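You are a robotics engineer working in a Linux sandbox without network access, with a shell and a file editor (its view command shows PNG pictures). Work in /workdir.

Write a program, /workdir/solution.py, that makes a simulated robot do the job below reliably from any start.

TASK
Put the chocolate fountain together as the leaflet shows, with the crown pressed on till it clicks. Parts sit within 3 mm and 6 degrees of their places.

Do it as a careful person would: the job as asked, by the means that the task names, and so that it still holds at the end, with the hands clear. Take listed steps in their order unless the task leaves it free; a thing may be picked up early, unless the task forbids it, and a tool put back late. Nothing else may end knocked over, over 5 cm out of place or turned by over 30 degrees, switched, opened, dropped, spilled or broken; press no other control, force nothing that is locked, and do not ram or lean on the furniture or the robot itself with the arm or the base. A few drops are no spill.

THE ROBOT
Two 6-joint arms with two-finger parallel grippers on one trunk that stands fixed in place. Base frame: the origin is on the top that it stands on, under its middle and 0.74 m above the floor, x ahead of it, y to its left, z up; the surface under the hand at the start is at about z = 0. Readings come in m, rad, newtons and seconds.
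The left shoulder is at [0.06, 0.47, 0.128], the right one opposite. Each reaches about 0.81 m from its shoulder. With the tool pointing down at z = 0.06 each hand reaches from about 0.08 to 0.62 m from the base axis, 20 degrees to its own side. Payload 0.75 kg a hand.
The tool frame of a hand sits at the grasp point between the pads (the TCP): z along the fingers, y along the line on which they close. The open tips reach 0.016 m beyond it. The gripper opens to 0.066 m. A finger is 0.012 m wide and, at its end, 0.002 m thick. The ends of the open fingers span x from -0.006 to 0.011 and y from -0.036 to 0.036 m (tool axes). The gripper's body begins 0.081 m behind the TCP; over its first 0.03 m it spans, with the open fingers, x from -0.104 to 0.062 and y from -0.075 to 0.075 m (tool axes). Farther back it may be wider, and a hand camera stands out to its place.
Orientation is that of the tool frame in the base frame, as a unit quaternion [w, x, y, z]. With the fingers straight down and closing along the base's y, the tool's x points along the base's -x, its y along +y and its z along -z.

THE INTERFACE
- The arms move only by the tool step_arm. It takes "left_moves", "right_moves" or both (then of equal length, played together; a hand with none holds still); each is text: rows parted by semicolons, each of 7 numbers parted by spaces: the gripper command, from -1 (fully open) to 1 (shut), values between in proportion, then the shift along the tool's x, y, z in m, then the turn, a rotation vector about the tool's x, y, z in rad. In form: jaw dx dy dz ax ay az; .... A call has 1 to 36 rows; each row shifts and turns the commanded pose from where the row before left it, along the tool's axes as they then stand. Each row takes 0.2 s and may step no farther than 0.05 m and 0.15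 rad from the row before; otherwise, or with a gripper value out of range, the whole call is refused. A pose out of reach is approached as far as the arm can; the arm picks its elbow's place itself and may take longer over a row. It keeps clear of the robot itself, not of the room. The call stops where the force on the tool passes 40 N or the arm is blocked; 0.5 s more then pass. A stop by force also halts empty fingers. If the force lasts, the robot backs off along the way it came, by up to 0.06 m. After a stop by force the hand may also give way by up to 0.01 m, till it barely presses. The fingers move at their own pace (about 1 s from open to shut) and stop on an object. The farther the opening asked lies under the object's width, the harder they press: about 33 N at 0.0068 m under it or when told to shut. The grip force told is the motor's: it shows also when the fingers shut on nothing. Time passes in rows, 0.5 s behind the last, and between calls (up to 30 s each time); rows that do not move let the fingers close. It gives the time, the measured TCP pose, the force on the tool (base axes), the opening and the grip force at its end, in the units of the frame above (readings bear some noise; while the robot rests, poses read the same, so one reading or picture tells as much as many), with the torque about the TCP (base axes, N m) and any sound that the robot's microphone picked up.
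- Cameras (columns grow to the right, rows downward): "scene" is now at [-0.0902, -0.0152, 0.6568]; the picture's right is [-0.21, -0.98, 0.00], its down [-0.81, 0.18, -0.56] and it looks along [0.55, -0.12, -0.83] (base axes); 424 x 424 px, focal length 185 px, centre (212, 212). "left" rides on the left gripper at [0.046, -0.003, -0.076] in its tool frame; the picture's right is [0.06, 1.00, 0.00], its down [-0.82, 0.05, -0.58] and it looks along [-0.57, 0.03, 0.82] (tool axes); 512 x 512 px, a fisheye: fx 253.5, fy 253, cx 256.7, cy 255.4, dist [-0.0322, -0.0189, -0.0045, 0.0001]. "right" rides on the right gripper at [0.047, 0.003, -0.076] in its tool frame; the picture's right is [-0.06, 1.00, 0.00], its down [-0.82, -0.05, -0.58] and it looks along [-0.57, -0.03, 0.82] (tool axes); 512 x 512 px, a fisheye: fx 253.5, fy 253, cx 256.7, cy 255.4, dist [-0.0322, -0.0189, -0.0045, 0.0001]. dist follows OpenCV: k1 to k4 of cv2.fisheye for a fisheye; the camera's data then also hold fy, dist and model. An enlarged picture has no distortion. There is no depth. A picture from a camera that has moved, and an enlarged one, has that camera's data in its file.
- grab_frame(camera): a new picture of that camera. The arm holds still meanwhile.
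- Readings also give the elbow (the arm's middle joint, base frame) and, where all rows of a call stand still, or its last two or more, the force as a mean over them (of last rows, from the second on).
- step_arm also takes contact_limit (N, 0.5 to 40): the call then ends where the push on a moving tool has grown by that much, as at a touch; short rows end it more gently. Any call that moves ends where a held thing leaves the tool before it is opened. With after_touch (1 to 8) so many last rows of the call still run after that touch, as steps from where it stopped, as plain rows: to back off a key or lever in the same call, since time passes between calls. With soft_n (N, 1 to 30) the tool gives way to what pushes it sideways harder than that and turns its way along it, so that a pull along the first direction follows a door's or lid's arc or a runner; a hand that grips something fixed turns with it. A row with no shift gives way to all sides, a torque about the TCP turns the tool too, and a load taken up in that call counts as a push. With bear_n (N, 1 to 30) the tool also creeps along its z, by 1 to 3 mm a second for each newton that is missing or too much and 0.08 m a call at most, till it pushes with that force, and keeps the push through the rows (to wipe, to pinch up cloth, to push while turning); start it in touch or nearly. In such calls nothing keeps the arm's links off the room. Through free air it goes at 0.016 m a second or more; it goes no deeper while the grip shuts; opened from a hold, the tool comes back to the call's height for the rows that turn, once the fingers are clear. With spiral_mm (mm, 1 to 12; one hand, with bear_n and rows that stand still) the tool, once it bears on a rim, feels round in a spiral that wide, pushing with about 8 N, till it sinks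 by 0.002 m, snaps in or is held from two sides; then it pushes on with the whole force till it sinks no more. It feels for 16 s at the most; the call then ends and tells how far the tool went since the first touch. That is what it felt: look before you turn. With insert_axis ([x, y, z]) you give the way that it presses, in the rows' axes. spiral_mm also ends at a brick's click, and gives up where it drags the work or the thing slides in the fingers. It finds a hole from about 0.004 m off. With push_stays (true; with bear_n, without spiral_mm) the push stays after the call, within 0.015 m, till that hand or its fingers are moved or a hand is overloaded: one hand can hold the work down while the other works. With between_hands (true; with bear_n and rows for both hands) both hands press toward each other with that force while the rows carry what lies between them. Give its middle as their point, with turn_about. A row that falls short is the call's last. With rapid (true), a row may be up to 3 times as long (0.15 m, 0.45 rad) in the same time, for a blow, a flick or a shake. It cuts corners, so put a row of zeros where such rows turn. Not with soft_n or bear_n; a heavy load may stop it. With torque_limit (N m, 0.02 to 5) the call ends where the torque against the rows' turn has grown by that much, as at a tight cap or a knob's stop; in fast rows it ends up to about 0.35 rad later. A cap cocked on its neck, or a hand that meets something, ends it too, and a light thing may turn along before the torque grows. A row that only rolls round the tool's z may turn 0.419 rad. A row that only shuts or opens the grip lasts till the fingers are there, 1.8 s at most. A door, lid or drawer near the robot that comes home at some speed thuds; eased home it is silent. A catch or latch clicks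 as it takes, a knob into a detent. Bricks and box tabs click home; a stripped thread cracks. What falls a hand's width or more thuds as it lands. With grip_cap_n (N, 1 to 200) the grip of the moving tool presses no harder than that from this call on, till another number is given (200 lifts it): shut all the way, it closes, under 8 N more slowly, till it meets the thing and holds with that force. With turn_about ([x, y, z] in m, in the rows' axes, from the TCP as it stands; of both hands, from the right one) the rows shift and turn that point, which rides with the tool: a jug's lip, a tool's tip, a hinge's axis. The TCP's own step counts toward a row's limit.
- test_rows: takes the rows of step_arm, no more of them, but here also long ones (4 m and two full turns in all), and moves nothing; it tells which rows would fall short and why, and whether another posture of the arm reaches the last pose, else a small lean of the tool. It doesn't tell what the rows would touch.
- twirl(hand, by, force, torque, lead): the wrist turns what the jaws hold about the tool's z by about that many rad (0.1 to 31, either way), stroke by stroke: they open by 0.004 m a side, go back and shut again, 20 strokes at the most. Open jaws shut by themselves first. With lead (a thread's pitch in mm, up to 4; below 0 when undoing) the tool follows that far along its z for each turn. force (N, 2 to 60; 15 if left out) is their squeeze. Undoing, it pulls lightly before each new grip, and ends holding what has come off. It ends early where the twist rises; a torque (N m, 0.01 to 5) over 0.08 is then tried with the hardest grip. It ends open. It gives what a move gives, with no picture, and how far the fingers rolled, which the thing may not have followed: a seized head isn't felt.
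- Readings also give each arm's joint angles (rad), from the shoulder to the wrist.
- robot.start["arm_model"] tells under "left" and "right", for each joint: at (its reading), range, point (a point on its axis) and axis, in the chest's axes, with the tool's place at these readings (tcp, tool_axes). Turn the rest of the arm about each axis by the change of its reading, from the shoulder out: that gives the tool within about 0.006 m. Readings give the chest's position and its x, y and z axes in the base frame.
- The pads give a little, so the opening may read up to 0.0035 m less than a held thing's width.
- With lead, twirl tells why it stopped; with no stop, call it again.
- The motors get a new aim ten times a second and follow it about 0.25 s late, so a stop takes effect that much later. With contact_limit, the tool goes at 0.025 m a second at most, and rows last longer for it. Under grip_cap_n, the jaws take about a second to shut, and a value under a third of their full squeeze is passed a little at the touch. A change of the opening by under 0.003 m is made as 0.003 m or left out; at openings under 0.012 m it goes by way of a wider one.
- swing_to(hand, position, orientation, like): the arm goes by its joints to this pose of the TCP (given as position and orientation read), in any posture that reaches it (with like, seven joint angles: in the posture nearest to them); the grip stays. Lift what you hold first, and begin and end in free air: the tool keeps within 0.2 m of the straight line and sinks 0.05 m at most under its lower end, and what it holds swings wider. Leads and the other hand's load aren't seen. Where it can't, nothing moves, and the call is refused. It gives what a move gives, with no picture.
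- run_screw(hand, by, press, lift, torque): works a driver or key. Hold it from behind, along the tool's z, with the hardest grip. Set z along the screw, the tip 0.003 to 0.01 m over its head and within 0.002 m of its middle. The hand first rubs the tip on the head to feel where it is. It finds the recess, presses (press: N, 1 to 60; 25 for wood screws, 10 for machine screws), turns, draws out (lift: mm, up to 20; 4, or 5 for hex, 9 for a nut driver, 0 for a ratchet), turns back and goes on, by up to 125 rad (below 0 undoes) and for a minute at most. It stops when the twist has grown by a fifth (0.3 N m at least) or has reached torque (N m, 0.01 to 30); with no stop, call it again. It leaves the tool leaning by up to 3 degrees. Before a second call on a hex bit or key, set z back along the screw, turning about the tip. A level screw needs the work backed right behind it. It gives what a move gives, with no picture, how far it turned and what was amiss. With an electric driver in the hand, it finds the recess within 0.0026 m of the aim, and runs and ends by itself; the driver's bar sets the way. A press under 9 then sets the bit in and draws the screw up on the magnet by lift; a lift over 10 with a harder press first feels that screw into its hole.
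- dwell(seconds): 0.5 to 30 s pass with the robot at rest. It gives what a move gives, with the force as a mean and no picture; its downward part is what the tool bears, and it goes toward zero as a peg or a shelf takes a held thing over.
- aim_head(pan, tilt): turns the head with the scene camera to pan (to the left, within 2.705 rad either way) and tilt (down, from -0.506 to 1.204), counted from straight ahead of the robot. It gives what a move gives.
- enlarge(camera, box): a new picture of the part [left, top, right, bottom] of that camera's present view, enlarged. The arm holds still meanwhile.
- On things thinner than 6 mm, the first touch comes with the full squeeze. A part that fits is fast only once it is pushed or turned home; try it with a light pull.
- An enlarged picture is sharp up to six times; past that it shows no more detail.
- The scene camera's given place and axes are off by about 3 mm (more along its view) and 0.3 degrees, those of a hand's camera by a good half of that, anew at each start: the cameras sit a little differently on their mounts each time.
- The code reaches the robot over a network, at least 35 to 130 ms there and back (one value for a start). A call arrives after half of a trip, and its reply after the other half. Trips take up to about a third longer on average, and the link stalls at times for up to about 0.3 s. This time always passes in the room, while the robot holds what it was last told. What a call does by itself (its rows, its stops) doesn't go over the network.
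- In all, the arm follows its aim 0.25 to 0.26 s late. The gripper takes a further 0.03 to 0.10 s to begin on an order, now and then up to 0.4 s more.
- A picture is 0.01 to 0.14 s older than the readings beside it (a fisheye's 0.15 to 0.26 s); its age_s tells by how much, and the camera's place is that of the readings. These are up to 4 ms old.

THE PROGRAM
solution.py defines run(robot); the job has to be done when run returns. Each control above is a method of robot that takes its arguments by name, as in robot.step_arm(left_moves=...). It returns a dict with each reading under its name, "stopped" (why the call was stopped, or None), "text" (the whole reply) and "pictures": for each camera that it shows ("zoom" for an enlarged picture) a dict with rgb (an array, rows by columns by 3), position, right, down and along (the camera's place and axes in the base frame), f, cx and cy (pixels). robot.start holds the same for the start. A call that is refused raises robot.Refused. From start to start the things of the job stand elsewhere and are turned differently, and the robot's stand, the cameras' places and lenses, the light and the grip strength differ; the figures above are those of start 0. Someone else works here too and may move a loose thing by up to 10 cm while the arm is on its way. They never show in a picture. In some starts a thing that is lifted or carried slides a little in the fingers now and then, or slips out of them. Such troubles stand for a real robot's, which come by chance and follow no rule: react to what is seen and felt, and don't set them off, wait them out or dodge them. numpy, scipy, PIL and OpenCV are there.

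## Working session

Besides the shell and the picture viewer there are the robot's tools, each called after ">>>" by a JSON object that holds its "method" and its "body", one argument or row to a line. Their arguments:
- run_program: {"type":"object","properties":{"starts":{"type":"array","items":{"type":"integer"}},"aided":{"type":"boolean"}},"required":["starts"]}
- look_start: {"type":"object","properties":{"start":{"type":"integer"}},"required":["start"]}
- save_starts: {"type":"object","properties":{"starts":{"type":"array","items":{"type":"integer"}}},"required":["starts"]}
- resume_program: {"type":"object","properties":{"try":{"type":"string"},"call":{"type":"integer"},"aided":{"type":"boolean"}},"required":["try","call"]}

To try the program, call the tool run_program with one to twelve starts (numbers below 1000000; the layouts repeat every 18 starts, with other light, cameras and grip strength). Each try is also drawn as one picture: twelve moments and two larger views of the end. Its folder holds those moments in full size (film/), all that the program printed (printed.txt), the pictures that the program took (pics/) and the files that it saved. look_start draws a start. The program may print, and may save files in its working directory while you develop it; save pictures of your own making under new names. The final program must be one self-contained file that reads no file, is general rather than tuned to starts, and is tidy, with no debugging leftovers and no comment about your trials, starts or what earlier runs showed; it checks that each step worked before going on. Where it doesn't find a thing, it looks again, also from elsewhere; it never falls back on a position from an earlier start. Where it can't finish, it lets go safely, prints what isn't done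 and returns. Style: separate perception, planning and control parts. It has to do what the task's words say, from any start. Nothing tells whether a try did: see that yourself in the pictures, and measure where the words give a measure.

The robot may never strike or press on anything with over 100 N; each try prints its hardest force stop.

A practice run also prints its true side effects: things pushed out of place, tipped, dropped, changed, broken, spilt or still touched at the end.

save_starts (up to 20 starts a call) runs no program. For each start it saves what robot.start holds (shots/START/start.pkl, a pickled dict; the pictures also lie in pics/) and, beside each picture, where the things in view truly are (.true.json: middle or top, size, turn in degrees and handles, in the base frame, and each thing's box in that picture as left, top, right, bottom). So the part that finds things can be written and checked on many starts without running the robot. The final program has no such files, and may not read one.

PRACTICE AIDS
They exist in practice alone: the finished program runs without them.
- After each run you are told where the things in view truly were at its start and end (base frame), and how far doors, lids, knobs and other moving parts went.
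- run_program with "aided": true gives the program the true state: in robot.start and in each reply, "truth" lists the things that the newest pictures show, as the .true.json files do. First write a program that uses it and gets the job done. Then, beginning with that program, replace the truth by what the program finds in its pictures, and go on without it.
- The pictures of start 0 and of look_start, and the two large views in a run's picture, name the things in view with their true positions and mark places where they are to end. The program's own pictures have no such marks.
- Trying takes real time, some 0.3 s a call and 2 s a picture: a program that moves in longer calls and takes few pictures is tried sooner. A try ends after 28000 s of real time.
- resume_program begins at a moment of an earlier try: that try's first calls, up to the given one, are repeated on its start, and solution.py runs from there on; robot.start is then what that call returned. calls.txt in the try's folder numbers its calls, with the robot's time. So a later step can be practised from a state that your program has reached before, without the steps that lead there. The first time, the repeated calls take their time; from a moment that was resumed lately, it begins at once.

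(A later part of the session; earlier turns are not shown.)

```bash
cd /workdir && cat src/a_math.py src/b_shapes.py src/c_picture.py src/d_match.py
```

```text
"""Assembles the chocolate fountain in the order of its leaflet."""
import dataclasses
import functools
import heapq
import itertools

import cv2
import numpy as np
from scipy import ndimage
from scipy.spatial import ConvexHull, cKDTree
from scipy.spatial.transform import Rotation

MM = 1e-3
DEG = np.pi / 180
UP = np.array([0.0, 0.0, 1.0])
HANDS = ("left", "right")


class Setback(Exception):
    """A step has not worked."""


def other_hand(hand):
    return HANDS[hand == "left"]


# ======================================================================================
# Rigid motions
# ======================================================================================

def rot(v):
    """Rotation matrix of a rotation vector."""
    return cv2.Rodrigues(np.asarray(v, float))[0]


def rotvec(R):
    return Rotation.from_matrix(R).as_rotvec()


def about_y(a):
    c, s = np.cos(a), np.sin(a)
    return np.array([[c, 0, s], [0, 1, 0], [-s, 0, c]])


def about_z(a):
    c, s = np.cos(a), np.sin(a)
    return np.array([[c, -s, 0], [s, c, 0], [0, 0, 1]])


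def pose(p=(0, 0, 0), R=None):
    T = np.eye(4)
    T[:3, 3] = p
    if R is not None:
        T[:3, :3] = R
    return T


def inv(T):
    return pose(-T[:3, :3].T @ T[:3, 3], T[:3, :3].T)


def apply(T, points):
    return np.asarray(points) @ T[:3, :3].T + T[:3, 3]


def nudge(T, twist):
    """T shifted and turned along its own axes."""
    return T @ pose(twist[:3], rot(twist[3:]))


def twist_between(A, B):
    M = inv(A) @ B
    return np.r_[M[:3, 3], rotvec(M[:3, :3])]


def adjoint(T):
    """Takes twists along T's own axes to the axes in which T is given."""
    R = T[:3, :3]
    return np.block([[R, np.cross(T[:3, 3], R.T).T], [np.zeros((3, 3)), R]])


def scatter(mm, degrees):
    """Covariance of a twist, from its standard deviations."""
    return np.diag(np.r_[np.ones(3) * mm * MM, np.ones(3) * degrees * DEG] ** 2)


def margins(across, height, tilt, turn):
    """Tolerances for the errors of an upright thing, from mm and degrees."""
    return np.r_[np.array([across, across, height]) * MM, np.array([tilt, tilt, turn]) * DEG]


def within(error, tolerance):
    e = error / tolerance
    return max(np.hypot(e[0], e[1]), abs(e[2]), np.hypot(e[3], e[4]), abs(e[5])) <= 1


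def shifted(T, d):
    return pose(T[:3, 3] + d, T[:3, :3])


def turned(T, v, about):
    """T turned by the base-frame rotation vector v about a point."""
    R = rot(v)
    return pose(about + R @ (T[:3, 3] - about), R @ T[:3, :3])


def unit(v):
    return v / (np.linalg.norm(v, axis=-1, keepdims=True) + 1e-12)


def wrap(a, period=2 * np.pi):
    return (a + period / 2) % period - period / 2


def swing(a, b):
    """Rotation vector of the shortest turn that takes direction a to direction b."""
    axis = np.cross(a, b)
    return unit(axis) * np.arctan2(np.linalg.norm(axis), a @ b)


def lean(T):
    return np.arccos(np.clip(T[2, 2], -1, 1))


def heading(T):
    return np.arctan2(T[1, 0] - T[0, 1], T[0, 0] + T[1, 1])


# ======================================================================================
# Shapes
# ======================================================================================

def along_line(line, spacing):
    """Evenly spaced points of a polyline, and its direction at each."""
    run = np.r_[0, np.cumsum(np.linalg.norm(np.diff(line, axis=0), axis=1))]
    count = max(1, int(round(run[-1] / spacing)))
    at = (np.arange(count) + 0.5) / count * run[-1]
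    piece = np.searchsorted(run, at) - 1
    tangents = unit(line[piece + 1] - line[piece])
    return line[piece] + tangents * (at - run[piece])[:, None], tangents


class Lathe:
    """A turned body, from its closed profile (radius, height in mm, counter-clockwise).

    `faint` lists the profile's corners that give no dependable edge."""

    def __init__(self, profile, faint=()):
        self.a = np.array(profile, float) * MM
        self.b = np.roll(self.a, -1, 0)
        d = self.b - self.a
        self.length = np.linalg.norm(d, axis=1)
        self.normal = np.c_[d[:, 1], -d[:, 0]] / self.length[:, None]
        self.faint = set(faint)
        self.radius, self.height = self.a.max(0)
        self.middle = UP * self.height / 2

    def edges(self, eye, spacing):
        """Points, tangents and curve numbers of the edges seen from eye."""
        far, towards = np.hypot(eye[0], eye[1]) + 1e-9, np.arctan2(eye[1], eye[0])
        found = []

        def add(number, phi, rz, tangent, normal):
            c, s = np.cos(phi), np.sin(phi)
            rz = np.broadcast_to(rz, (len(phi), 2))
            tr, tphi, tz = tangent
            found.append(np.c_[rz[:, 0] * c, rz[:, 0] * s, rz[:, 1],
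                               tr * c - tphi * s, tr * s + tphi * c, np.full(len(phi), tz),
                               normal[0] * c, normal[0] * s, np.full(len(phi), normal[1]),
                               np.full(len(phi), number)])

        for i, (r, z) in enumerate(self.a):
            before, after = self.normal[i - 1], self.normal[i]
            if r > 0 and i not in self.faint:
                count = max(12, int(2 * np.pi * r / spacing))
                phi = np.arange(count) * 2 * np.pi / count
                facing = [n[0] * (far * np.cos(phi - towards) - r) + n[1] * (eye[2] - z) > 0
                          for n in (before, after)]
                convex = before[0] * after[1] - before[1] * after[0] > 0
                keep = (facing[0] ^ facing[1]) & convex
                if before @ after < np.cos(40 * DEG):
                    keep |= facing[0] & facing[1]
                add(3 * i, phi[keep], (r, z), (0, 1, 0), unit(before + after))
            if after[0] > 0.05 and not {i, (i + 1) % len(self.a)} <= self.faint:
                limb = (after[0] * r - after[1] * (eye[2] - z)) / (after[0] * far)
                count = int(round(self.length[i] / spacing))
                if abs(limb) < 1 and count:
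                    along = (np.arange(count)[:, None] + 0.5) / count
                    for k, side in ((1, 1), (2, -1)):
                        add(3 * i + k, np.full(count, towards + side * np.arccos(limb)),
                            self.a[i] + along * (self.b[i] - self.a[i]),
                            (-after[1], 0, after[0]), after)
        rows = np.vstack(found)
        rows = rows[~self.hides(eye, rows[:, :3] + 0.25 * MM * rows[:, 6:9])]
        return rows[:, :3], rows[:, 3:6], rows[:, 9].astype(int)

    def hides(self, eye, points):
        """Which of the points this body hides from eye."""
        d = eye - points
        miss = np.linalg.norm(np.cross(self.middle - points, unit(d)), axis=1)
        near = miss < np.hypot(self.radius, self.height / 2)
        (x, y, z), (dx, dy, dz) = points[near].T[:, :, None], d[near].T[:, :, None]
        nr, nz = self.normal.T
        rest = (self.normal * self.a).sum(1) - nz * z
        A = nr ** 2 * (dx * dx + dy * dy) - (nz * dz) ** 2
        B = nr ** 2 * (x * dx + y * dy) + rest * nz * dz
        C = nr ** 2 * (x * x + y * y) - rest ** 2
        root = np.sqrt(np.maximum(B * B - A * C, 0))
        A = np.where(np.abs(A) < 1e-18, 1e-18, A)
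        hidden = np.zeros(len(points), bool)
        for t in ((-B + root) / A, (-B - root) / A):
            r, h = np.hypot(x + t * dx, y + t * dy) - self.a[:, 0], z + t * dz - self.a[:, 1]
            along = h * nr - r * nz
            hidden[near] |= ((t > 0) & (t < 1) & (np.abs(r * nr + h * nz) < 1e-6)
                             & (along >= 0) & (along <= self.length)).any(1)
        return hidden

    def surface(self, spacing):
        rings = np.vstack([self.a, along_line(np.vstack([self.a, self.a[:1]]), spacing)[0]])
        return np.array([(r * np.cos(phi), r * np.sin(phi), z) for r, z in rings for phi in
                         np.linspace(0, 2 * np.pi, int(2 * np.pi * r / spacing) + 3)[1:]])


class Screw:
    """A thin right-handed flight (mm) that rises from the height `start` on the x axis."""

    def __init__(self, inner, outer, start, pitch, turns, thickness):
        self.inner, self.outer, self.start = inner * MM, outer * MM, start * MM
        self.rise, self.sweep = pitch * MM / (2 * np.pi), turns * 2 * np.pi
        self.thickness = thickness * MM
        phi = np.linspace(0, self.sweep, int(48 * turns))
        rim = np.c_[self.outer * np.cos(phi), self.outer * np.sin(phi), self.start + self.rise * phi]
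        root = rim * (inner / outer, inner / outer, 1)
        self.lines = [rim, np.array([root[0], rim[0]]), np.array([root[-1], rim[-1]])]
        self.middle = UP * rim[:, 2].mean()

    def edges(self, eye, spacing):
        found = []
        for k, (line, side) in enumerate(itertools.product(self.lines, (1, -1))):
            points, tangents = along_line(line + side * UP * self.thickness / 2, spacing)
            outward = unit(points * (1, 1, 0))
            face = side * (UP - np.cross(UP, outward) * self.rise / self.outer)
            facing = [((eye - points) * n).sum(1) > 0 for n in (outward, face)]
            keep = (facing[0] | facing[1]) & ~self.hides(eye, points + MM * unit(eye - points))
            found.append((points[keep], tangents[keep], np.full(keep.sum(), k)))
        return tuple(np.concatenate(column) for column in zip(*found))

    def hides(self, eye, points):
        d = unit(eye - points)
        flat = (d[:, :2] ** 2).sum(1) + 1e-9
        nearest = -(points[:, :2] * d[:, :2]).sum(1) / flat
        half = nearest ** 2 - ((points[:, :2] ** 2).sum(1) - self.outer ** 2) / flat
        half = np.sqrt(np.maximum(half, 0))
        steps = np.maximum(nearest[:, None] + half[:, None] * np.linspace(-1, 1, 13), 0)
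        x, y, z = np.moveaxis(points[:, None] + steps[..., None] * d[:, None], -1, 0)
        height = (z - self.start) / self.rise
        level = np.floor((height - np.unwrap(np.arctan2(y, x))) / (2 * np.pi))
        within = (height[:, 1:] > 0) & (height[:, 1:] < self.sweep)
        return ((np.diff(level) != 0) & within).any(1)

    def surface(self, spacing):
        return along_line(self.lines[0], spacing)[0]


class Hull:
    """A convex body, from its corners in mm; edges show between the first `outlined` of them."""

    def __init__(self, corners, outlined=None):
        self.corners = np.array(corners, float) * MM
        hull = ConvexHull(self.corners)
        self.faces = self.corners[hull.simplices]
        self.planes = np.unique(np.round(hull.equations, 7), axis=0)
        self.middle = (self.corners.min(0) + self.corners.max(0)) / 2
        self.reach = np.linalg.norm(self.corners - self.middle, axis=1).max()
        self.creases = []
        for i, others in enumerate(hull.neighbors):
            for k in others[others > i]:
                ends = np.intersect1d(hull.simplices[i], hull.simplices[k])
                normals = hull.equations[[i, k], :3]
                if normals[0] @ normals[1] < 0.999 and ends.max() < (outlined or len(corners)):
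                    self.creases.append((self.corners[ends], normals))

    @classmethod
    def box(cls, x, y, z):
        return cls(list(itertools.product(x, y, z)))

    @classmethod
    def column(cls, radius, low, high):
        return cls([(radius * np.cos(a), radius * np.sin(a), z)
                    for a in np.arange(10) * np.pi / 5 for z in (low, high)])

    @classmethod
    def around(cls, points):
        """A simple hull round an upright turned body's points."""
        radii, heights = np.hypot(points[:, 0], points[:, 1]), points[:, 2]
        profile = np.c_[np.r_[radii, 0, 0], np.r_[heights, heights.min(), heights.max()]].round(4)
        profile = profile[ConvexHull(profile).vertices] / MM
        return cls([(1.03 * r * np.cos(a), 1.03 * r * np.sin(a), z)
                    for r, z in profile for a in np.arange(12) * np.pi / 6])

    def cloud(self):
        return self.surface(15 * MM)

    def distance(self, points):
        """A lower bound of the points' distance; below zero inside."""
        return (points @ self.planes[:, :3].T + self.planes[:, 3]).max(-1)

    def edges(self, eye, spacing):
        found = [(np.zeros((0, 3)), np.zeros((0, 3)), np.zeros(0, int))]
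        for k, (ends, normals) in enumerate(self.creases):
            if (normals @ (eye - ends[0]) > 0).any():
                points, tangents = along_line(ends, spacing)
                found.append((points, tangents, np.full(len(points), k)))
        return tuple(np.concatenate(column) for column in zip(*found))

    def hides(self, eye, points, margin=0.0):
        start = points @ self.planes[:, :3].T + self.planes[:, 3] - margin
        rate = (eye - points) @ self.planes[:, :3].T + 1e-12
        t = -start / rate
        enter = np.where(rate < 0, t, 0).max(1)
        leave = np.where(rate > 0, t, 1).min(1)
        return np.maximum(enter, 0) < np.minimum(leave, 1)

    def surface(self, spacing):
        points = []
        for face in self.faces:
            n = int(np.linalg.norm(face - np.roll(face, 1, 0), axis=1).max() / spacing) + 1
            points.append(np.array([(i, k, n - i - k) for i in range(n + 1)
                                    for k in range(n + 1 - i)]) @ face / n)
        points = np.vstack([self.corners] + points)
        return points[np.unique(np.rint(points / (0.7 * spacing)), axis=0, return_index=True)[1]]


class Group:
    """Several shapes, each with its pose in the group, that hide one another."""

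    def __init__(self, members):
        self.members = [(shape, T, inv(T)) for shape, T in members]
        self.middle = np.mean([apply(T, shape.middle) for shape, T in members], 0)

    @classmethod
    def of(cls, *shapes):
        return cls([(shape, pose()) for shape in shapes])

    def edges(self, eye, spacing):
        found, first = [], 0
        for k, (shape, T, back) in enumerate(self.members):
            points, tangents, curves = shape.edges(apply(back, eye), spacing)
            points = apply(T, points)
            keep = ~self.hides(eye, points + 0.5 * MM * unit(eye - points), but=k)
            found.append((points[keep], tangents[keep] @ T[:3, :3].T, curves[keep] + first))
            first += 100 * (1 + curves.max(initial=0) // 100)
        return tuple(np.concatenate(column) for column in zip(*found))

    def hides(self, eye, points, but=None):
        hidden = np.zeros(len(points), bool)
        for k, (shape, _, back) in enumerate(self.members):
            if k != but:
                hidden |= shape.hides(apply(back, eye), apply(back, points))
        return hidden

    def surface(self, spacing):
        return np.vstack([apply(T, shape.surface(spacing)) for shape, T, _ in self.members])


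# ======================================================================================
# Perception: pictures and their edges
# ======================================================================================

class Picture:
    """A camera picture with its lens, its stated pose and its edge maps."""

    DIRECTIONS = 8

    def __init__(self, data):
        self.rgb = np.asarray(data["rgb"])
        self.size = np.array(self.rgb.shape[1::-1])
        axes = np.column_stack([data["right"], data["down"], data["along"]])
        self.stated = pose(data["position"], Rotation.from_matrix(axes).as_matrix())
        self.focal = np.array([data["f"], data.get("fy", data["f"])], float)
        self.centre = np.array([data["cx"], data["cy"]], float) - 0.5
        self.dist = np.asarray(data["dist"]) if data.get("model") == "fisheye" else None
        self._gradient, self._maps = None, {}

    def project(self, points):
        """Pixels of points that are given in the camera's frame."""
        xy, z = points[..., :2], points[..., 2:]
        if self.dist is None:
            return self.centre + self.focal * xy / np.maximum(z, 1e-3)
        r = np.linalg.norm(xy, axis=-1, keepdims=True) + 1e-12
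        angle = np.arctan2(r, z)
        inner = np.minimum(angle, 1.25)
        bent = angle * (1 + sum(k * inner ** (2 * i + 2) for i, k in enumerate(self.dist)))
        return self.centre + self.focal * xy * bent / r

    def slopes(self, points):
        """Change of the pixels with the points: N x 2 x 3."""
        return np.stack([(self.project(points + d) - self.project(points - d)) / 2e-5
                         for d in np.eye(3) * 1e-5], -1)

    def inside(self, pixels, border=4):
        ok = ((pixels > border) & (pixels < self.size - 1 - border)).all(-1)
        if self.dist is not None:
            ok &= np.linalg.norm((pixels - self.centre) / self.focal, axis=-1) < 0.98
        return ok

    def gradient(self):
        """Slopes of brightness and of two colour differences, in units of the grain."""
        if self._gradient is None:
            r, g, b = np.moveaxis(self.rgb.astype(np.float32), -1, 0)
            layers = []
            for layer, blur, weight in ((0.3 * r + 0.5 * g + 0.2 * b, 0.8, 1.0),
                                        (r - g, 1.2, 0.4), (b - (r + g) / 2, 1.2, 0.4)):
                layer = cv2.GaussianBlur(layer, (0, 0), blur)
                slope = np.dstack([cv2.Scharr(layer, cv2.CV_32F, 1, 0),
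                                   cv2.Scharr(layer, cv2.CV_32F, 0, 1)]) / 32
                layers.append(slope * weight / max(1.48 * np.median(np.abs(slope)), 0.3))
            self._gradient = [layer.astype(np.float32) for layer in layers]
        return self._gradient

    def slope_across(self, pixels, normals, offsets):
        """Edge strength on lines across the given edge points: N x len(offsets)."""
        gradient, total = self.gradient(), 0
        tangents = np.c_[-normals[:, 1], normals[:, 0]]
        line = pixels[:, None] + offsets[None, :, None] * normals[:, None]
        for along in (-1.5, 0, 1.5):
            at = (line + along * tangents[:, None]).astype(np.float32)
            total = total + np.stack([cv2.remap(layer, at, None, cv2.INTER_LINEAR) for layer in gradient], -2)
        across = np.linalg.norm((total * normals[:, None, None]).sum(-1), axis=-1) / 3
        along = np.linalg.norm((total * tangents[:, None, None]).sum(-1), axis=-1) / 3
        return across, along

    def nearness(self, reach):
        """For each edge direction, a map of how near an edge of that direction lies, less
        what is usual round about."""
        if reach not in self._maps:
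            g = np.stack(self.gradient(), -2)
            xx, yy = (g[..., 0] ** 2).sum(-1), (g[..., 1] ** 2).sum(-1)
            xy = (g[..., 0] * g[..., 1]).sum(-1)
            xx, yy, xy = (cv2.GaussianBlur(m, (0, 0), 0.7) for m in (xx, yy, xy))
            angle = 0.5 * np.arctan2(2 * xy, xx - yy)
            size = np.sqrt(np.hypot(xx - yy, 2 * xy))
            v, u = np.indices(size.shape, dtype=np.float32)
            crest = np.ones(size.shape, bool)
            for side in (1, -1):
                crest &= size >= cv2.remap(size, u + side * np.cos(angle), v + side * np.sin(angle),
                                           cv2.INTER_LINEAR)
            strength = crest * np.clip((size - 1.5) / (size + 2), 0, 1)
            span = np.arange(-int(2 * reach), int(2 * reach) + 1)
            maps = []
            for k in range(self.DIRECTIONS):
                off = wrap(angle - k * np.pi / self.DIRECTIONS, np.pi)
                layer = (strength * np.exp(-0.5 * (off / (14 * DEG)) ** 2)).astype(np.float32)
                fading = 0.5 * (span / reach) ** 2
                layer = np.log(layer + 1e-4)
                layer = ndimage.grey_dilation(layer, structure=-fading[None])
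                layer = np.exp(ndimage.grey_dilation(layer, structure=-fading[:, None]))
                maps.append(layer - 0.7 * cv2.GaussianBlur(layer, (0, 0), 5 * reach))
            self._maps[reach] = np.array(maps)
        return self._maps[reach]

    def score(self, pixels, normals, reach):
        """Nearness of a like-directed edge for each edge point."""
        maps = self.nearness(reach)
        k = np.rint(np.arctan2(normals[..., 1], normals[..., 0]) * self.DIRECTIONS / np.pi)
        u, v = np.moveaxis(np.clip(np.rint(pixels), 0, self.size - 1).astype(int), -1, 0)
        return maps[k.astype(int) % self.DIRECTIONS, v, u] * self.inside(pixels, 1)


# ======================================================================================
# Perception: fitting a shape to the edges of a picture
# ======================================================================================

class Outline:
    """The edge points that a shape shows in a picture when it has the pose `M` there."""

    def __init__(self, picture, shape, M, hidden=None, gap=5.0, most=700, border=4):
        self.picture, self.M = picture, M
        middle = apply(M, shape.middle)
        reach = np.linalg.norm(middle) if picture.dist is not None else max(middle[2], 0.05)
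        self.scale = picture.focal[0] / max(reach, 0.05)
        self.grain = max(1.0, 0.15 * MM * self.scale)
        points, tangents, curves = shape.edges(inv(M)[:3, 3], max(gap / self.scale, 0.4 * MM))
        seen = apply(M, points)
        keep = picture.inside(picture.project(seen), border) & (seen[:, 2] > 0.01)
        self.whole = int(keep.sum())
        if hidden is not None and keep.any():
            keep[keep] = ~hidden(seen[keep])
        keep = np.flatnonzero(keep)
        self.share = len(keep) / max(self.whole, 1)
        self.gap = gap * max(len(keep) / most, 1)
        if len(keep) > most:
            keep = keep[np.linspace(0, len(keep) - 1, most).astype(int)]
        self.points, self.tangents, self.curves = points[keep], tangents[keep], curves[keep]
        self.move(M)
        self.crowded = self.find_crowded()

    def __len__(self):
        return len(self.points)

    def move(self, M):
        self.M = M
        seen = apply(M, self.points)
        self.pixels = self.picture.project(seen)
        slopes = self.picture.slopes(seen) @ M[:3, :3]
        run = np.einsum("nij,nj->ni", slopes, self.tangents)
        self.normals = unit(np.c_[run[:, 1], -run[:, 0]])
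        self.flow = np.concatenate([slopes, np.cross(self.points[:, None], slopes)], -1)
        self.across = np.einsum("ni,nij->nj", self.normals, self.flow)
        self.fineness = np.linalg.norm(self.across[:, :3], axis=1)

    def find_crowded(self):
        """Points with another edge so close beside them that the two blur into one."""
        d = self.pixels[None] - self.pixels[:, None]
        across = np.abs(np.einsum("ijk,ik->ij", d, self.normals))
        beside = (across < 3.5) & (across > 0.3) & ((d ** 2).sum(-1) < 12 + (0.6 * self.gap) ** 2)
        alike = np.abs(self.normals @ self.normals.T) > 0.85
        return (beside & alike & (self.curves[None] != self.curves[:, None])).any(1)

    def scores(self, twists, reach):
        """How well the outline meets edges under each of many changes of pose."""
        result = []
        for part in np.array_split(twists, 1 + len(twists) // 1500):
            R = self.M[:3, :3] @ Rotation.from_rotvec(part[:, 3:]).as_matrix()
            seen = self.points @ R.transpose(0, 2, 1) + apply(self.M, part[:, :3])[:, None]
            result.append(self.picture.score(self.picture.project(seen), self.normals, reach).mean(1))
        return np.concatenate(result)

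    def snap(self, width):
        """Distance across each point to the likeliest edge, and how much that edge counts."""
        half = np.ceil(2.5 * width + 1)
        offsets = np.arange(-half, half + 0.25, 0.5)
        across, along = self.picture.slope_across(self.pixels, self.normals, offsets)
        left, middle, right = across[:, :-2], across[:, 1:-1], across[:, 2:]
        crest = (middle > left) & (middle >= right) & (middle > 1.6 * along[:, 1:-1])
        at = offsets[1:-1] + 0.25 * (left - right) / np.minimum(left - 2 * middle + right, -1e-6) * crest
        strength = crest * np.clip((middle - 1.5) / (middle + 2), 0, 1)
        worth = strength * np.exp(-0.5 * (at / width) ** 2)
        best = (np.arange(len(at)), worth.argmax(1))
        return at[best], worth[best]

    def evidence(self, width):
        """Normal equations of the edges' distances. Errors along one curve are not independent,
        so a curve's weight levels off with its length."""
        off, worth = self.snap(width * self.grain)
        per_curve = np.bincount(self.curves, worth)[self.curves] * self.gap
        weight = worth * self.gap / (20 + per_curve / 10)
        weight /= 0.5 ** 2 + (0.1 * MM * self.fineness) ** 2 + 1.5 ** 2 * self.crowded
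        return self.across.T @ (self.across * weight[:, None]), self.across.T @ (weight * off)


class Match:
    """The outcome of a fit: the pose in the camera's frame, what the edges alone say about it
    (`information`, `pull`) and the share of the outline that lies on edges (`support`)."""

    def __init__(self, outline, twist, width):
        self.M, self.twist, self.outline = outline.M, twist, outline
        self.information, self.pull = outline.evidence(width)
        self.support = float(np.mean(outline.snap(outline.grain)[1]))
        self.length = len(outline) * outline.gap


def refine(picture, shape, M0, prior, twist, hidden, widths):
    """Robust Gauss-Newton fit of the outline to the nearest edges."""
    for width in widths:
        outline = Outline(picture, shape, nudge(M0, twist), hidden)
        if len(outline) < 12:
            return None
        for _ in range(3):
            information, pull = outline.evidence(width)
            outline.move(nudge(outline.M, np.linalg.solve(information + prior, pull - prior @ twist)))
            twist = twist_between(M0, outline.M)
    return Match(outline, twist, width)


def search(outline, spread, keep=4):
    """Coarse-to-fine search, within the prior `spread`, for the poses that meet most edges."""
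    root = np.linalg.cholesky(spread)
    _, sizes, axes = np.linalg.svd(outline.flow.reshape(-1, 6) @ root, full_matrices=False)
    sizes = sizes / np.sqrt(len(outline))
    to_twist = axes @ root.T
    reach = 2.0
    while reach < 16 and (reach < sizes[2] / 1.5 or sizes[0] * sizes[1] > 90 * reach ** 2):
        reach *= 2

    def rate(z):
        return outline.scores(z @ to_twist, reach) - 0.004 * (z ** 2).sum(1)

    def leaders(z, value, count):
        chosen = []
        for i in np.argsort(-value)[:40 * count]:
            if all(np.linalg.norm((z[i] - z[k]) * sizes) > 1.5 * reach for k in chosen):
                chosen.append(i)
                if len(chosen) == count:
                    break
        return z[chosen], value[chosen]

    grid = [np.arange(-int(3.5 * s / reach), int(3.5 * s / reach) + 1) * reach / s for s in sizes[:2]]
    z = np.array([(a, b, 0, 0, 0, 0) for a in grid[0] for b in grid[1] if a * a + b * b < 12.5], float)
    z, value = leaders(z, rate(z), 12)
    random = np.random.default_rng(0)
    while True:
        value = rate(z)
        for stride in (1.2, 0.8, 0.5):
            steps = random.normal(size=(len(z), 60, 6)) * np.minimum(stride * reach / sizes, 0.8)
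            trials = z[:, None] + steps
            rated = rate(trials.reshape(-1, 6)).reshape(len(z), -1)
            better = rated.max(1) > value
            z[better] = trials[np.arange(len(z)), rated.argmax(1)][better]
            value = np.maximum(value, rated.max(1))
        z, value = leaders(z, value, max(keep, len(z) * 2 // 3))
        if reach <= 2:
            return z[:keep] @ to_twist
        reach /= 2


def match(picture, shape, M, spread, hidden=None):
    """Finds the shape near the pose M, whose covariance is `spread`."""
    spread = spread + np.diag([1e-10] * 3 + [1e-8] * 3)
    outline = Outline(picture, shape, M, hidden, most=220, border=-20)
    if len(outline) < 12:
        return None
    prior = np.linalg.inv(spread)
    fits = [refine(picture, shape, M, prior, twist, hidden, (2.0, 1.2))
            for twist in search(outline, spread)]
    fits = [f for f in fits if f is not None]
    if not fits:
        return None
    longest = max(f.length for f in fits)
    best = max(fits, key=lambda f: f.support * np.sqrt(f.length / longest)
               - 0.004 * f.twist @ prior @ f.twist)
    best = refine(picture, shape, M, prior, best.twist, hidden, (1.0, 0.8))
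    if best is not None:
        best.surprise = float(np.sqrt(best.twist @ prior @ best.twist))
    return best
```

```bash
cd /workdir && cat src/e_arm.py src/f_parts.py src/g_belief.py
```

```text
# ======================================================================================
# The arm's kinematics
# ======================================================================================

def tool_axes(bearing, tilt, roll=0.0):
    """The tool pointing down, then raised by `tilt` towards `bearing`."""
    return about_z(bearing) @ about_y(np.pi - tilt) @ about_z(roll)


class Kinematics:
    """Joints: waist, shoulder, elbow, forearm roll, wrist pitch, wrist roll; the left arm's
    rolls are mirrored so that both arms share the same formulas."""

    USED = [0, 1, 3, 4, 5, 6]
    UPPER, FORE, HAND, KINK = np.hypot(0.3, 0.06), 0.3, 0.2, np.arctan2(0.06, 0.3)

    def __init__(self, hand, start):
        model = start["arm_model"][hand]
        self.shoulder = np.array(model["point"][1]) + start["chest position"]
        side = np.sign(model["axis"][0][2])
        self.signs = np.array([side, 1, 1, side, 1, side])
        self.low, self.high = np.array(model["range"])[self.USED].T

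    def joints(self, reading):
        return np.array(reading)[self.USED] * self.signs

    def frames(self, q):
        """Elbow, wrist and tool pose."""
        waist = about_z(q[0])
        elbow = self.shoulder + self.UPPER * (waist @ about_y(q[1] + self.KINK))[:, 2]
        forearm = waist @ about_y(q[1] + q[2])
        wrist = elbow + self.FORE * forearm[:, 2]
        R = forearm @ about_z(q[3]) @ about_y(q[4]) @ about_z(q[5])
        return elbow, wrist, pose(wrist + self.HAND * R[:, 2], R)

    def tool(self, q):
        return self.frames(q)[2]

    def links(self, q):
        """Poses of the upper arm and of the forearm."""
        waist = about_z(q[0])
        return (pose(self.shoulder, waist @ about_y(q[1])),
                pose(self.frames(q)[0], waist @ about_y(q[1] + q[2])))

    def jacobian(self, q, point=None):
        """Shift of a point on the tool, and the tool's turn, per turn of each joint."""
        elbow, wrist, T = self.frames(q)
        forearm = about_z(q[0]) @ about_y(q[1] + q[2])
        axes = np.array([UP, forearm[:, 1], forearm[:, 1], forearm[:, 2],
                         (forearm @ about_z(q[3]))[:, 1], T[:3, 2]])
        pivots = np.array([self.shoulder, self.shoulder, elbow, wrist, wrist, wrist])
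        return np.r_[np.cross(axes, (T[:3, 3] if point is None else point) - pivots).T, axes.T]

    def solve(self, T):
        """Joints that reach T with the elbow up and the wrist pitched forward, or None."""
        w = T[:3, 3] - self.HAND * T[:3, 2] - self.shoulder
        reach = np.linalg.norm(w)
        if not 0.1 < reach < self.UPPER + self.FORE:
            return None
        inner = np.arccos((self.UPPER ** 2 + reach ** 2 - self.FORE ** 2) / (2 * self.UPPER * reach))
        outer = np.arccos((self.FORE ** 2 + reach ** 2 - self.UPPER ** 2) / (2 * self.FORE * reach))
        waist, slope = np.arctan2(w[1], w[0]), np.arccos(w[2] / reach)
        shoulder = slope - inner - self.KINK
        R = (about_z(waist) @ about_y(slope + outer)).T @ T[:3, :3]
        roll = np.arctan2(R[1, 2], R[0, 2])
        R = about_z(roll).T @ R
        return np.array([waist, shoulder, slope + outer - shoulder, roll,
                         np.arctan2(R[0, 2], R[2, 2]), np.arctan2(R[1, 0], R[1, 1])])

    def slack(self, q):
        """The least angle left before a joint's end."""
        return -1.0 if q is None else float(np.minimum(q - self.low, self.high - q).min())

    def bearing(self, point):
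        return np.arctan2(*(point - self.shoulder)[1::-1])


# ======================================================================================
# What the parts and the robot look like (mm)
# ======================================================================================

def tier(rim, knee, collar, bore):
    return Lathe([(rim - 2, 0), (rim, 0), (rim - 3.6, 10), (knee, 18.6), (collar, 22), (collar, 34.5),
                  (collar - 0.5, 35), (bore, 35), (bore, 21), (knee, 16), (rim - 5.5, 9)], faint=[6])


SHAFT = Hull.box((-3.8, 3.8), (-3.8, 3.8), (83, 99.3))
SHAPES = {
    "leaflet": Hull([(x, y, z) for x, z in ((-95.5, 2), (56, 264), (96, 0)) for y in (-210.3, 210.3)],
                    outlined=4),
    "base": Group.of(
        Lathe([(0, 0), (79.3, 0), (83.7, 6.6), (78.7, 35), (69, 56), (62, 66), (60, 66), (60, 70),
               (14.87, 70), (14.87, 80), (11.94, 83), (0, 83)], faint=[1]),
        SHAFT),
    "basin": Lathe([(15.1, 0), (58, 0), (81, 15), (90.3, 33.5), (92, 34.9), (92, 35), (88, 35), (78, 15),
                    (55, 2), (18.25, 2), (18.25, 15.1), (15.1, 15.1)], faint=[0, 3, 4]),
    "block": Hull.box((-44.6, 44.6), (-44.6, 44.6), (0, 13.6)),
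    "auger": Group.of(
        Lathe([(0, 0), (10.48, 0), (10.48, 18), (6, 22), (6, 149.3), (5, 150.3), (3.05, 150.3),
               (3.05, 165), (1.5, 168), (0, 168)], faint=[5, 7]),
        Screw(inner=6, outer=12.87, start=23.8, pitch=20.81, turns=5, thickness=1.13)),
    "tower": Lathe([(20.4, 0), (26.4, 0), (26.4, 49.3), (25.7, 50), (23.4, 50), (23.4, 85.3), (22.7, 86),
                    (20.4, 86), (20.4, 121.3), (19.7, 122), (17.4, 122), (17.4, 165.3), (16.7, 166),
                    (13.8, 166), (13.8, 25), (20.4, 15)], faint=[3, 6, 9, 12]),
    "large tier": tier(70, 47, 26.5, 23.9),
    "middle tier": tier(56, 38.5, 23.5, 20.9),
    "small tier": tier(43, 30.5, 20.5, 17.9),
    "crown": Lathe([(17.5, 0), (20.4, 0), (20.4, 11), (28, 21.9), (28, 22), (27, 22), (19.15, 10.2),
                    (13.8, 10.2), (13.8, 7.4), (17.5, 7.4)], faint=[3, 5]),
    "guide": Lathe([(4.95, 0), (12.6, 0), (13.63, 1), (13.63, 7.75), (17, 7.75), (17, 10.35), (8.92, 10.35),
                    (8.92, 33.1), (8.05, 34), (3.23, 34), (3.23, 3)]),
}
CLOUDS = {name: shape.surface(6 * MM if name != "leaflet" else 15 * MM) for name, shape in SHAPES.items()}
ENVELOPES = {name: shape if isinstance(shape, Hull) else Hull.around(CLOUDS[name])
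             for name, shape in SHAPES.items()}

FINGER = [(x, y, z) for z, xs, ys in ((16, (-5.5, 5.5), (0, 2)), (-38, (-20, 31), (3, 23)),
                                      (-56, (-25, 35), (3, 25)), (-78, (-21, 26), (3, 25)))
          for x in xs for y in ys]
FINGERS = {side: Hull([(x, side * y, z) for x, y, z in FINGER]) for side in (1, -1)}
HAND_BODY = [
    Hull.box((-22, 25), (-76, 76), (-106, -77)),
    Hull.box((-36, 28), (-32, 32), (-232, -90)),
    Hull([(x, y, z) for x, z in ((-104, -94), (-118, -119), (-75, -139), (-30, -132), (-30, -104))
          for y in (-26, 26)]),
]
HAND_CAMERA = Hull.box((25, 62), (-11, 11), (-93, -70))
UPPER_ARM = Hull([(x, y, z) for x, z in ((-40, -30), (40, -30), (-35, 335), (95, 335), (95, 270))
                  for y in (-50, 50)])
FOREARM = Hull.box((-35, 35), (-42, 42), (-35, 325))
PEDESTAL = [Hull.column(105, -128, -106), Hull.column(78, -106, 35)]
MAST = Hull([(x + dx, y, z) for x, z, r in ((0, 0, 45), (-150, 600, 22)) for dx in (-r, r) for y in (-r, r)])
WIDE_OPEN = 0.066


def gripper(T, gap):
    """The convex pieces of a gripper at the tool pose T, each with its pose."""
    fingers = [(FINGERS[side], T @ pose((0, side * gap / 2, 0))) for side in (1, -1)]
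    return fingers + [(hull, T) for hull in HAND_BODY + [HAND_CAMERA]]


# ======================================================================================
# Perception: what is believed about where everything is
# ======================================================================================

class Frame:
    """A pose in a parent frame; its error is a twist along its own axes."""

    def __init__(self, parent, T):
        self.parent, self.T = parent, T

    def sensitivity(self):
        return np.eye(6)

    def correct(self, error):
        self.T = nudge(self.T, error)


class Linkage:
    """The tool's pose by the joints' readings; its error lies in the readings' offsets."""

    def __init__(self, parent, kinematics, q):
        self.parent, self.kinematics, self.q, self.offsets = parent, kinematics, q, np.zeros(6)

    @property
    def T(self):
        return self.kinematics.tool(self.q + self.offsets)

    def sensitivity(self):
        J, back = self.kinematics.jacobian(self.q + self.offsets), self.T[:3, :3].T
        return np.r_[back @ J[:3], back @ J[3:]]

    def correct(self, error):
        self.offsets = self.offsets + error


class Belief:
    """A tree of frames and the joint covariance of their errors (a Kalman filter).
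    The name None stands for the table."""

    def __init__(self):
        self.frames, self.slots, self.P = {}, {}, np.zeros((0, 0))

    def put(self, name, frame, spread):
        """Sets a frame anew, forgetting all that was known of it."""
        if name not in self.slots:
            self.slots[name] = slice(len(self.P), len(self.P) + 6)
            self.P = np.pad(self.P, (0, 6))
        slot = self.slots[name]
        self.frames[name] = frame
        self.P[slot, :] = self.P[:, slot] = 0
        self.P[slot, slot] = spread

    def loosen(self, name, spread):
        self.P[self.slots[name], self.slots[name]] += spread

    def fade(self, name, kept, spread):
        """Lets a small correction wear off towards nothing, with the covariance `spread`."""
        frame, slot = self.frames[name], self.slots[name]
        frame.T = nudge(pose(), kept * twist_between(pose(), frame.T))
        self.P[slot, :] *= kept
        self.P[:, slot] *= kept
        self.loosen(name, (1 - kept ** 2) * spread)

    def pose(self, name, within=None):
        if within is not None:
            return inv(self.pose(within)) @ self.pose(name)
        if name is None:
            return pose()
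        return self.pose(self.frames[name].parent) @ self.frames[name].T

    def sensitivity(self, name, within=None):
        """The twist of a pose, along its own axes, per error of each frame."""
        if within is not None:
            return self.sensitivity(name) - adjoint(self.pose(within, name)) @ self.sensitivity(within)
        if name is None:
            return np.zeros((6, len(self.P)))
        frame = self.frames[name]
        J = adjoint(inv(frame.T)) @ self.sensitivity(frame.parent)
        J[:, self.slots[name]] += frame.sensitivity()
        return J

    def spread(self, name, within=None):
        J = self.sensitivity(name, within)
        return J @ self.P @ J.T

    def attach(self, name, parent):
        """From now on the frame moves with another parent."""
        change = np.eye(len(self.P))
        change[self.slots[name]] = self.sensitivity(name, parent)
        self.frames[name] = Frame(parent, self.pose(name, parent))
        self.P = change @ self.P @ change.T

    def turn(self, name, turn):
        """Renames a frame's axes, as for a round thing that is found to be turned otherwise."""
        change = np.eye(len(self.P))
        change[self.slots[name], self.slots[name]] = adjoint(inv(turn))
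        self.frames[name].T = self.frames[name].T @ turn
        self.P = change @ self.P @ change.T

    def absorb(self, name, within, M, information, pull=np.zeros(6)):
        """Takes in a measurement of one frame within another, given as normal equations at M."""
        total = np.zeros(len(self.P))
        for _ in range(3):
            J = self.sensitivity(name, within)
            gain = self.P @ J.T @ np.linalg.inv(np.eye(6) + information @ J @ self.P @ J.T)
            miss = twist_between(self.pose(name, within), M) + J @ total
            step = gain @ (information @ miss + pull) - total
            total += step
            for key, frame in self.frames.items():
                frame.correct(step[self.slots[key]])
        self.P = self.P - gain @ information @ J @ self.P
        self.P = (self.P + self.P.T) / 2


class World:
    """The robot and the things round it, as far as they are known."""

    FLEX = scatter(2.0, 0.35)

    def __init__(self, start):
        self.belief = Belief()
        self.kinematics = {hand: Kinematics(hand, start) for hand in HANDS}
        self.lenses = {camera: Picture(data) for camera, data in start["pictures"].items()}
        self.things, self.gaps, self.mounts = [], {}, {}
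        self.belief.put("head", Frame(None, self.lenses["scene"].stated), np.zeros((6, 6)))
        self.belief.put("scene", Frame("head", pose()), scatter(np.array([3, 3, 4.5]), 0.3))
        for hand, kinematics in self.kinematics.items():
            T = read_pose(start, hand)
            self.mounts[hand] = inv(T) @ self.lenses[hand].stated
            self.belief.put(hand + " stand", Frame(None, pose()), scatter(4.5, 0.5))
            self.belief.put(hand + " joints", Linkage(hand + " stand", kinematics, kinematics.solve(T)),
                            np.diag((np.array([1, 1, 1, 2.7, 2.7, 2.7]) * DEG) ** 2))
            self.belief.put(hand + " tool", Frame(hand + " joints", pose()), self.FLEX)
            self.belief.put(hand, Frame(hand + " tool", self.mounts[hand]), scatter(2.0, 0.2))
        self.read(start)

    def read(self, reply):
        for hand in HANDS:
            if hand + "_position" in reply:
                self.gaps[hand] = reply[hand + "_finger_gap"]
                self.read_tool(hand, read_pose(reply, hand))

    def read_tool(self, hand, T):
        linkage = self.belief.frames[hand + " joints"]
        q = linkage.kinematics.solve(T)
        if q is not None:
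            moved = max(np.linalg.norm(wrap(q - linkage.q)) - 0.003, 0)
            self.belief.fade(hand + " tool", np.exp(-moved / 2), self.FLEX)
            linkage.q = q

    def joints(self, hand):
        return self.belief.frames[hand + " joints"].q

    def tool(self, hand, q=None):
        """The tool's true pose, now or at the joint readings q."""
        frames = self.belief.frames
        q = (self.joints(hand) if q is None else q) + frames[hand + " joints"].offsets
        return frames[hand + " stand"].T @ self.kinematics[hand].tool(q) @ frames[hand + " tool"].T

    def solve(self, hand, T):
        """The joint readings at which the tool truly has the pose T, or None."""
        frames = self.belief.frames
        q = self.kinematics[hand].solve(inv(frames[hand + " stand"].T) @ T @ inv(frames[hand + " tool"].T))
        return None if q is None else q - frames[hand + " joints"].offsets

    def pose(self, name, within=None):
        return self.belief.pose(name, within)

    def place(self, name, T, spread, parent=None):
        self.belief.put(name, Frame(parent, T), spread)
        if name not in self.things:
            self.things.append(name)

    def slide(self, name, mm, degrees, T=None):
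        """The covariance of a slide and a turn of a thing on the table."""
        T = self.pose(name) if T is None else T
        if isinstance(SHAPES[name], Lathe) and abs(T[2, 2]) > 0.99:
            degrees = 0
        axes = adjoint(pose(R=T[:3, :3].T))
        return axes @ scatter(np.array([mm, mm, 0]), np.array([0, 0, degrees])) @ axes.T

    @staticmethod
    def wobble(name, mm, degrees, height=0.0):
        """The covariance of a shift of a thing and of a turn about the point at that height (mm)."""
        about = adjoint(pose(UP * height * MM))
        spin = 0 if isinstance(SHAPES[name], Lathe) else 0.3 * degrees
        return about @ scatter(mm, np.array([degrees, degrees, spin])) @ about.T

    def forget(self, name):
        if name in self.things:
            self.things.remove(name)

    def parent(self, name):
        return self.belief.frames[name].parent

    def load(self, hand):
        """The name of what the hand holds, or None."""
        return next((name for name in self.things if self.parent(name) == hand + " tool"), None)

    def arm(self, hand, q=None, gap=None):
        """The convex pieces of an arm's moving links, each with its pose."""
        q = self.joints(hand) if q is None else q
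        links = zip((UPPER_ARM, FOREARM), self.kinematics[hand].links(q))
        return gripper(self.tool(hand, q), self.gaps[hand] if gap is None else gap) + list(links)

    def fixtures(self, hands=HANDS):
        return [(MAST, pose())] + [(hull, pose(self.kinematics[hand].shoulder))
                                   for hand in hands for hull in PEDESTAL]

    def hidden(self, camera, name):
        """A test for points of a thing, given in the camera's frame: is something else before them?"""
        C = self.pose(camera)
        hulls = self.fixtures() + [piece for hand in HANDS for piece in self.arm(hand)
                                   if not (piece[0] is HAND_CAMERA and hand == camera)]
        hulls = [(hull, inv(T) @ C) for hull, T in hulls]
        shapes = [(SHAPES[other], self.pose(camera, other)) for other in self.things if other != name]

        def test(points):
            lifted, result = points - 1.5 * MM * unit(points), np.zeros(len(points), bool)
            for hull, B in hulls:
                result |= hull.hides(B[:3, 3], apply(B, lifted), margin=1.5 * MM)
            for shape, B in shapes:
                result |= shape.hides(B[:3, 3], apply(B, lifted))
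            return result
        return test


def read_pose(reply, hand):
    w, x, y, z = reply[hand + "_orientation"]
    return pose(reply[hand + "_position"], Rotation.from_quat([x, y, z, w]).as_matrix())
```

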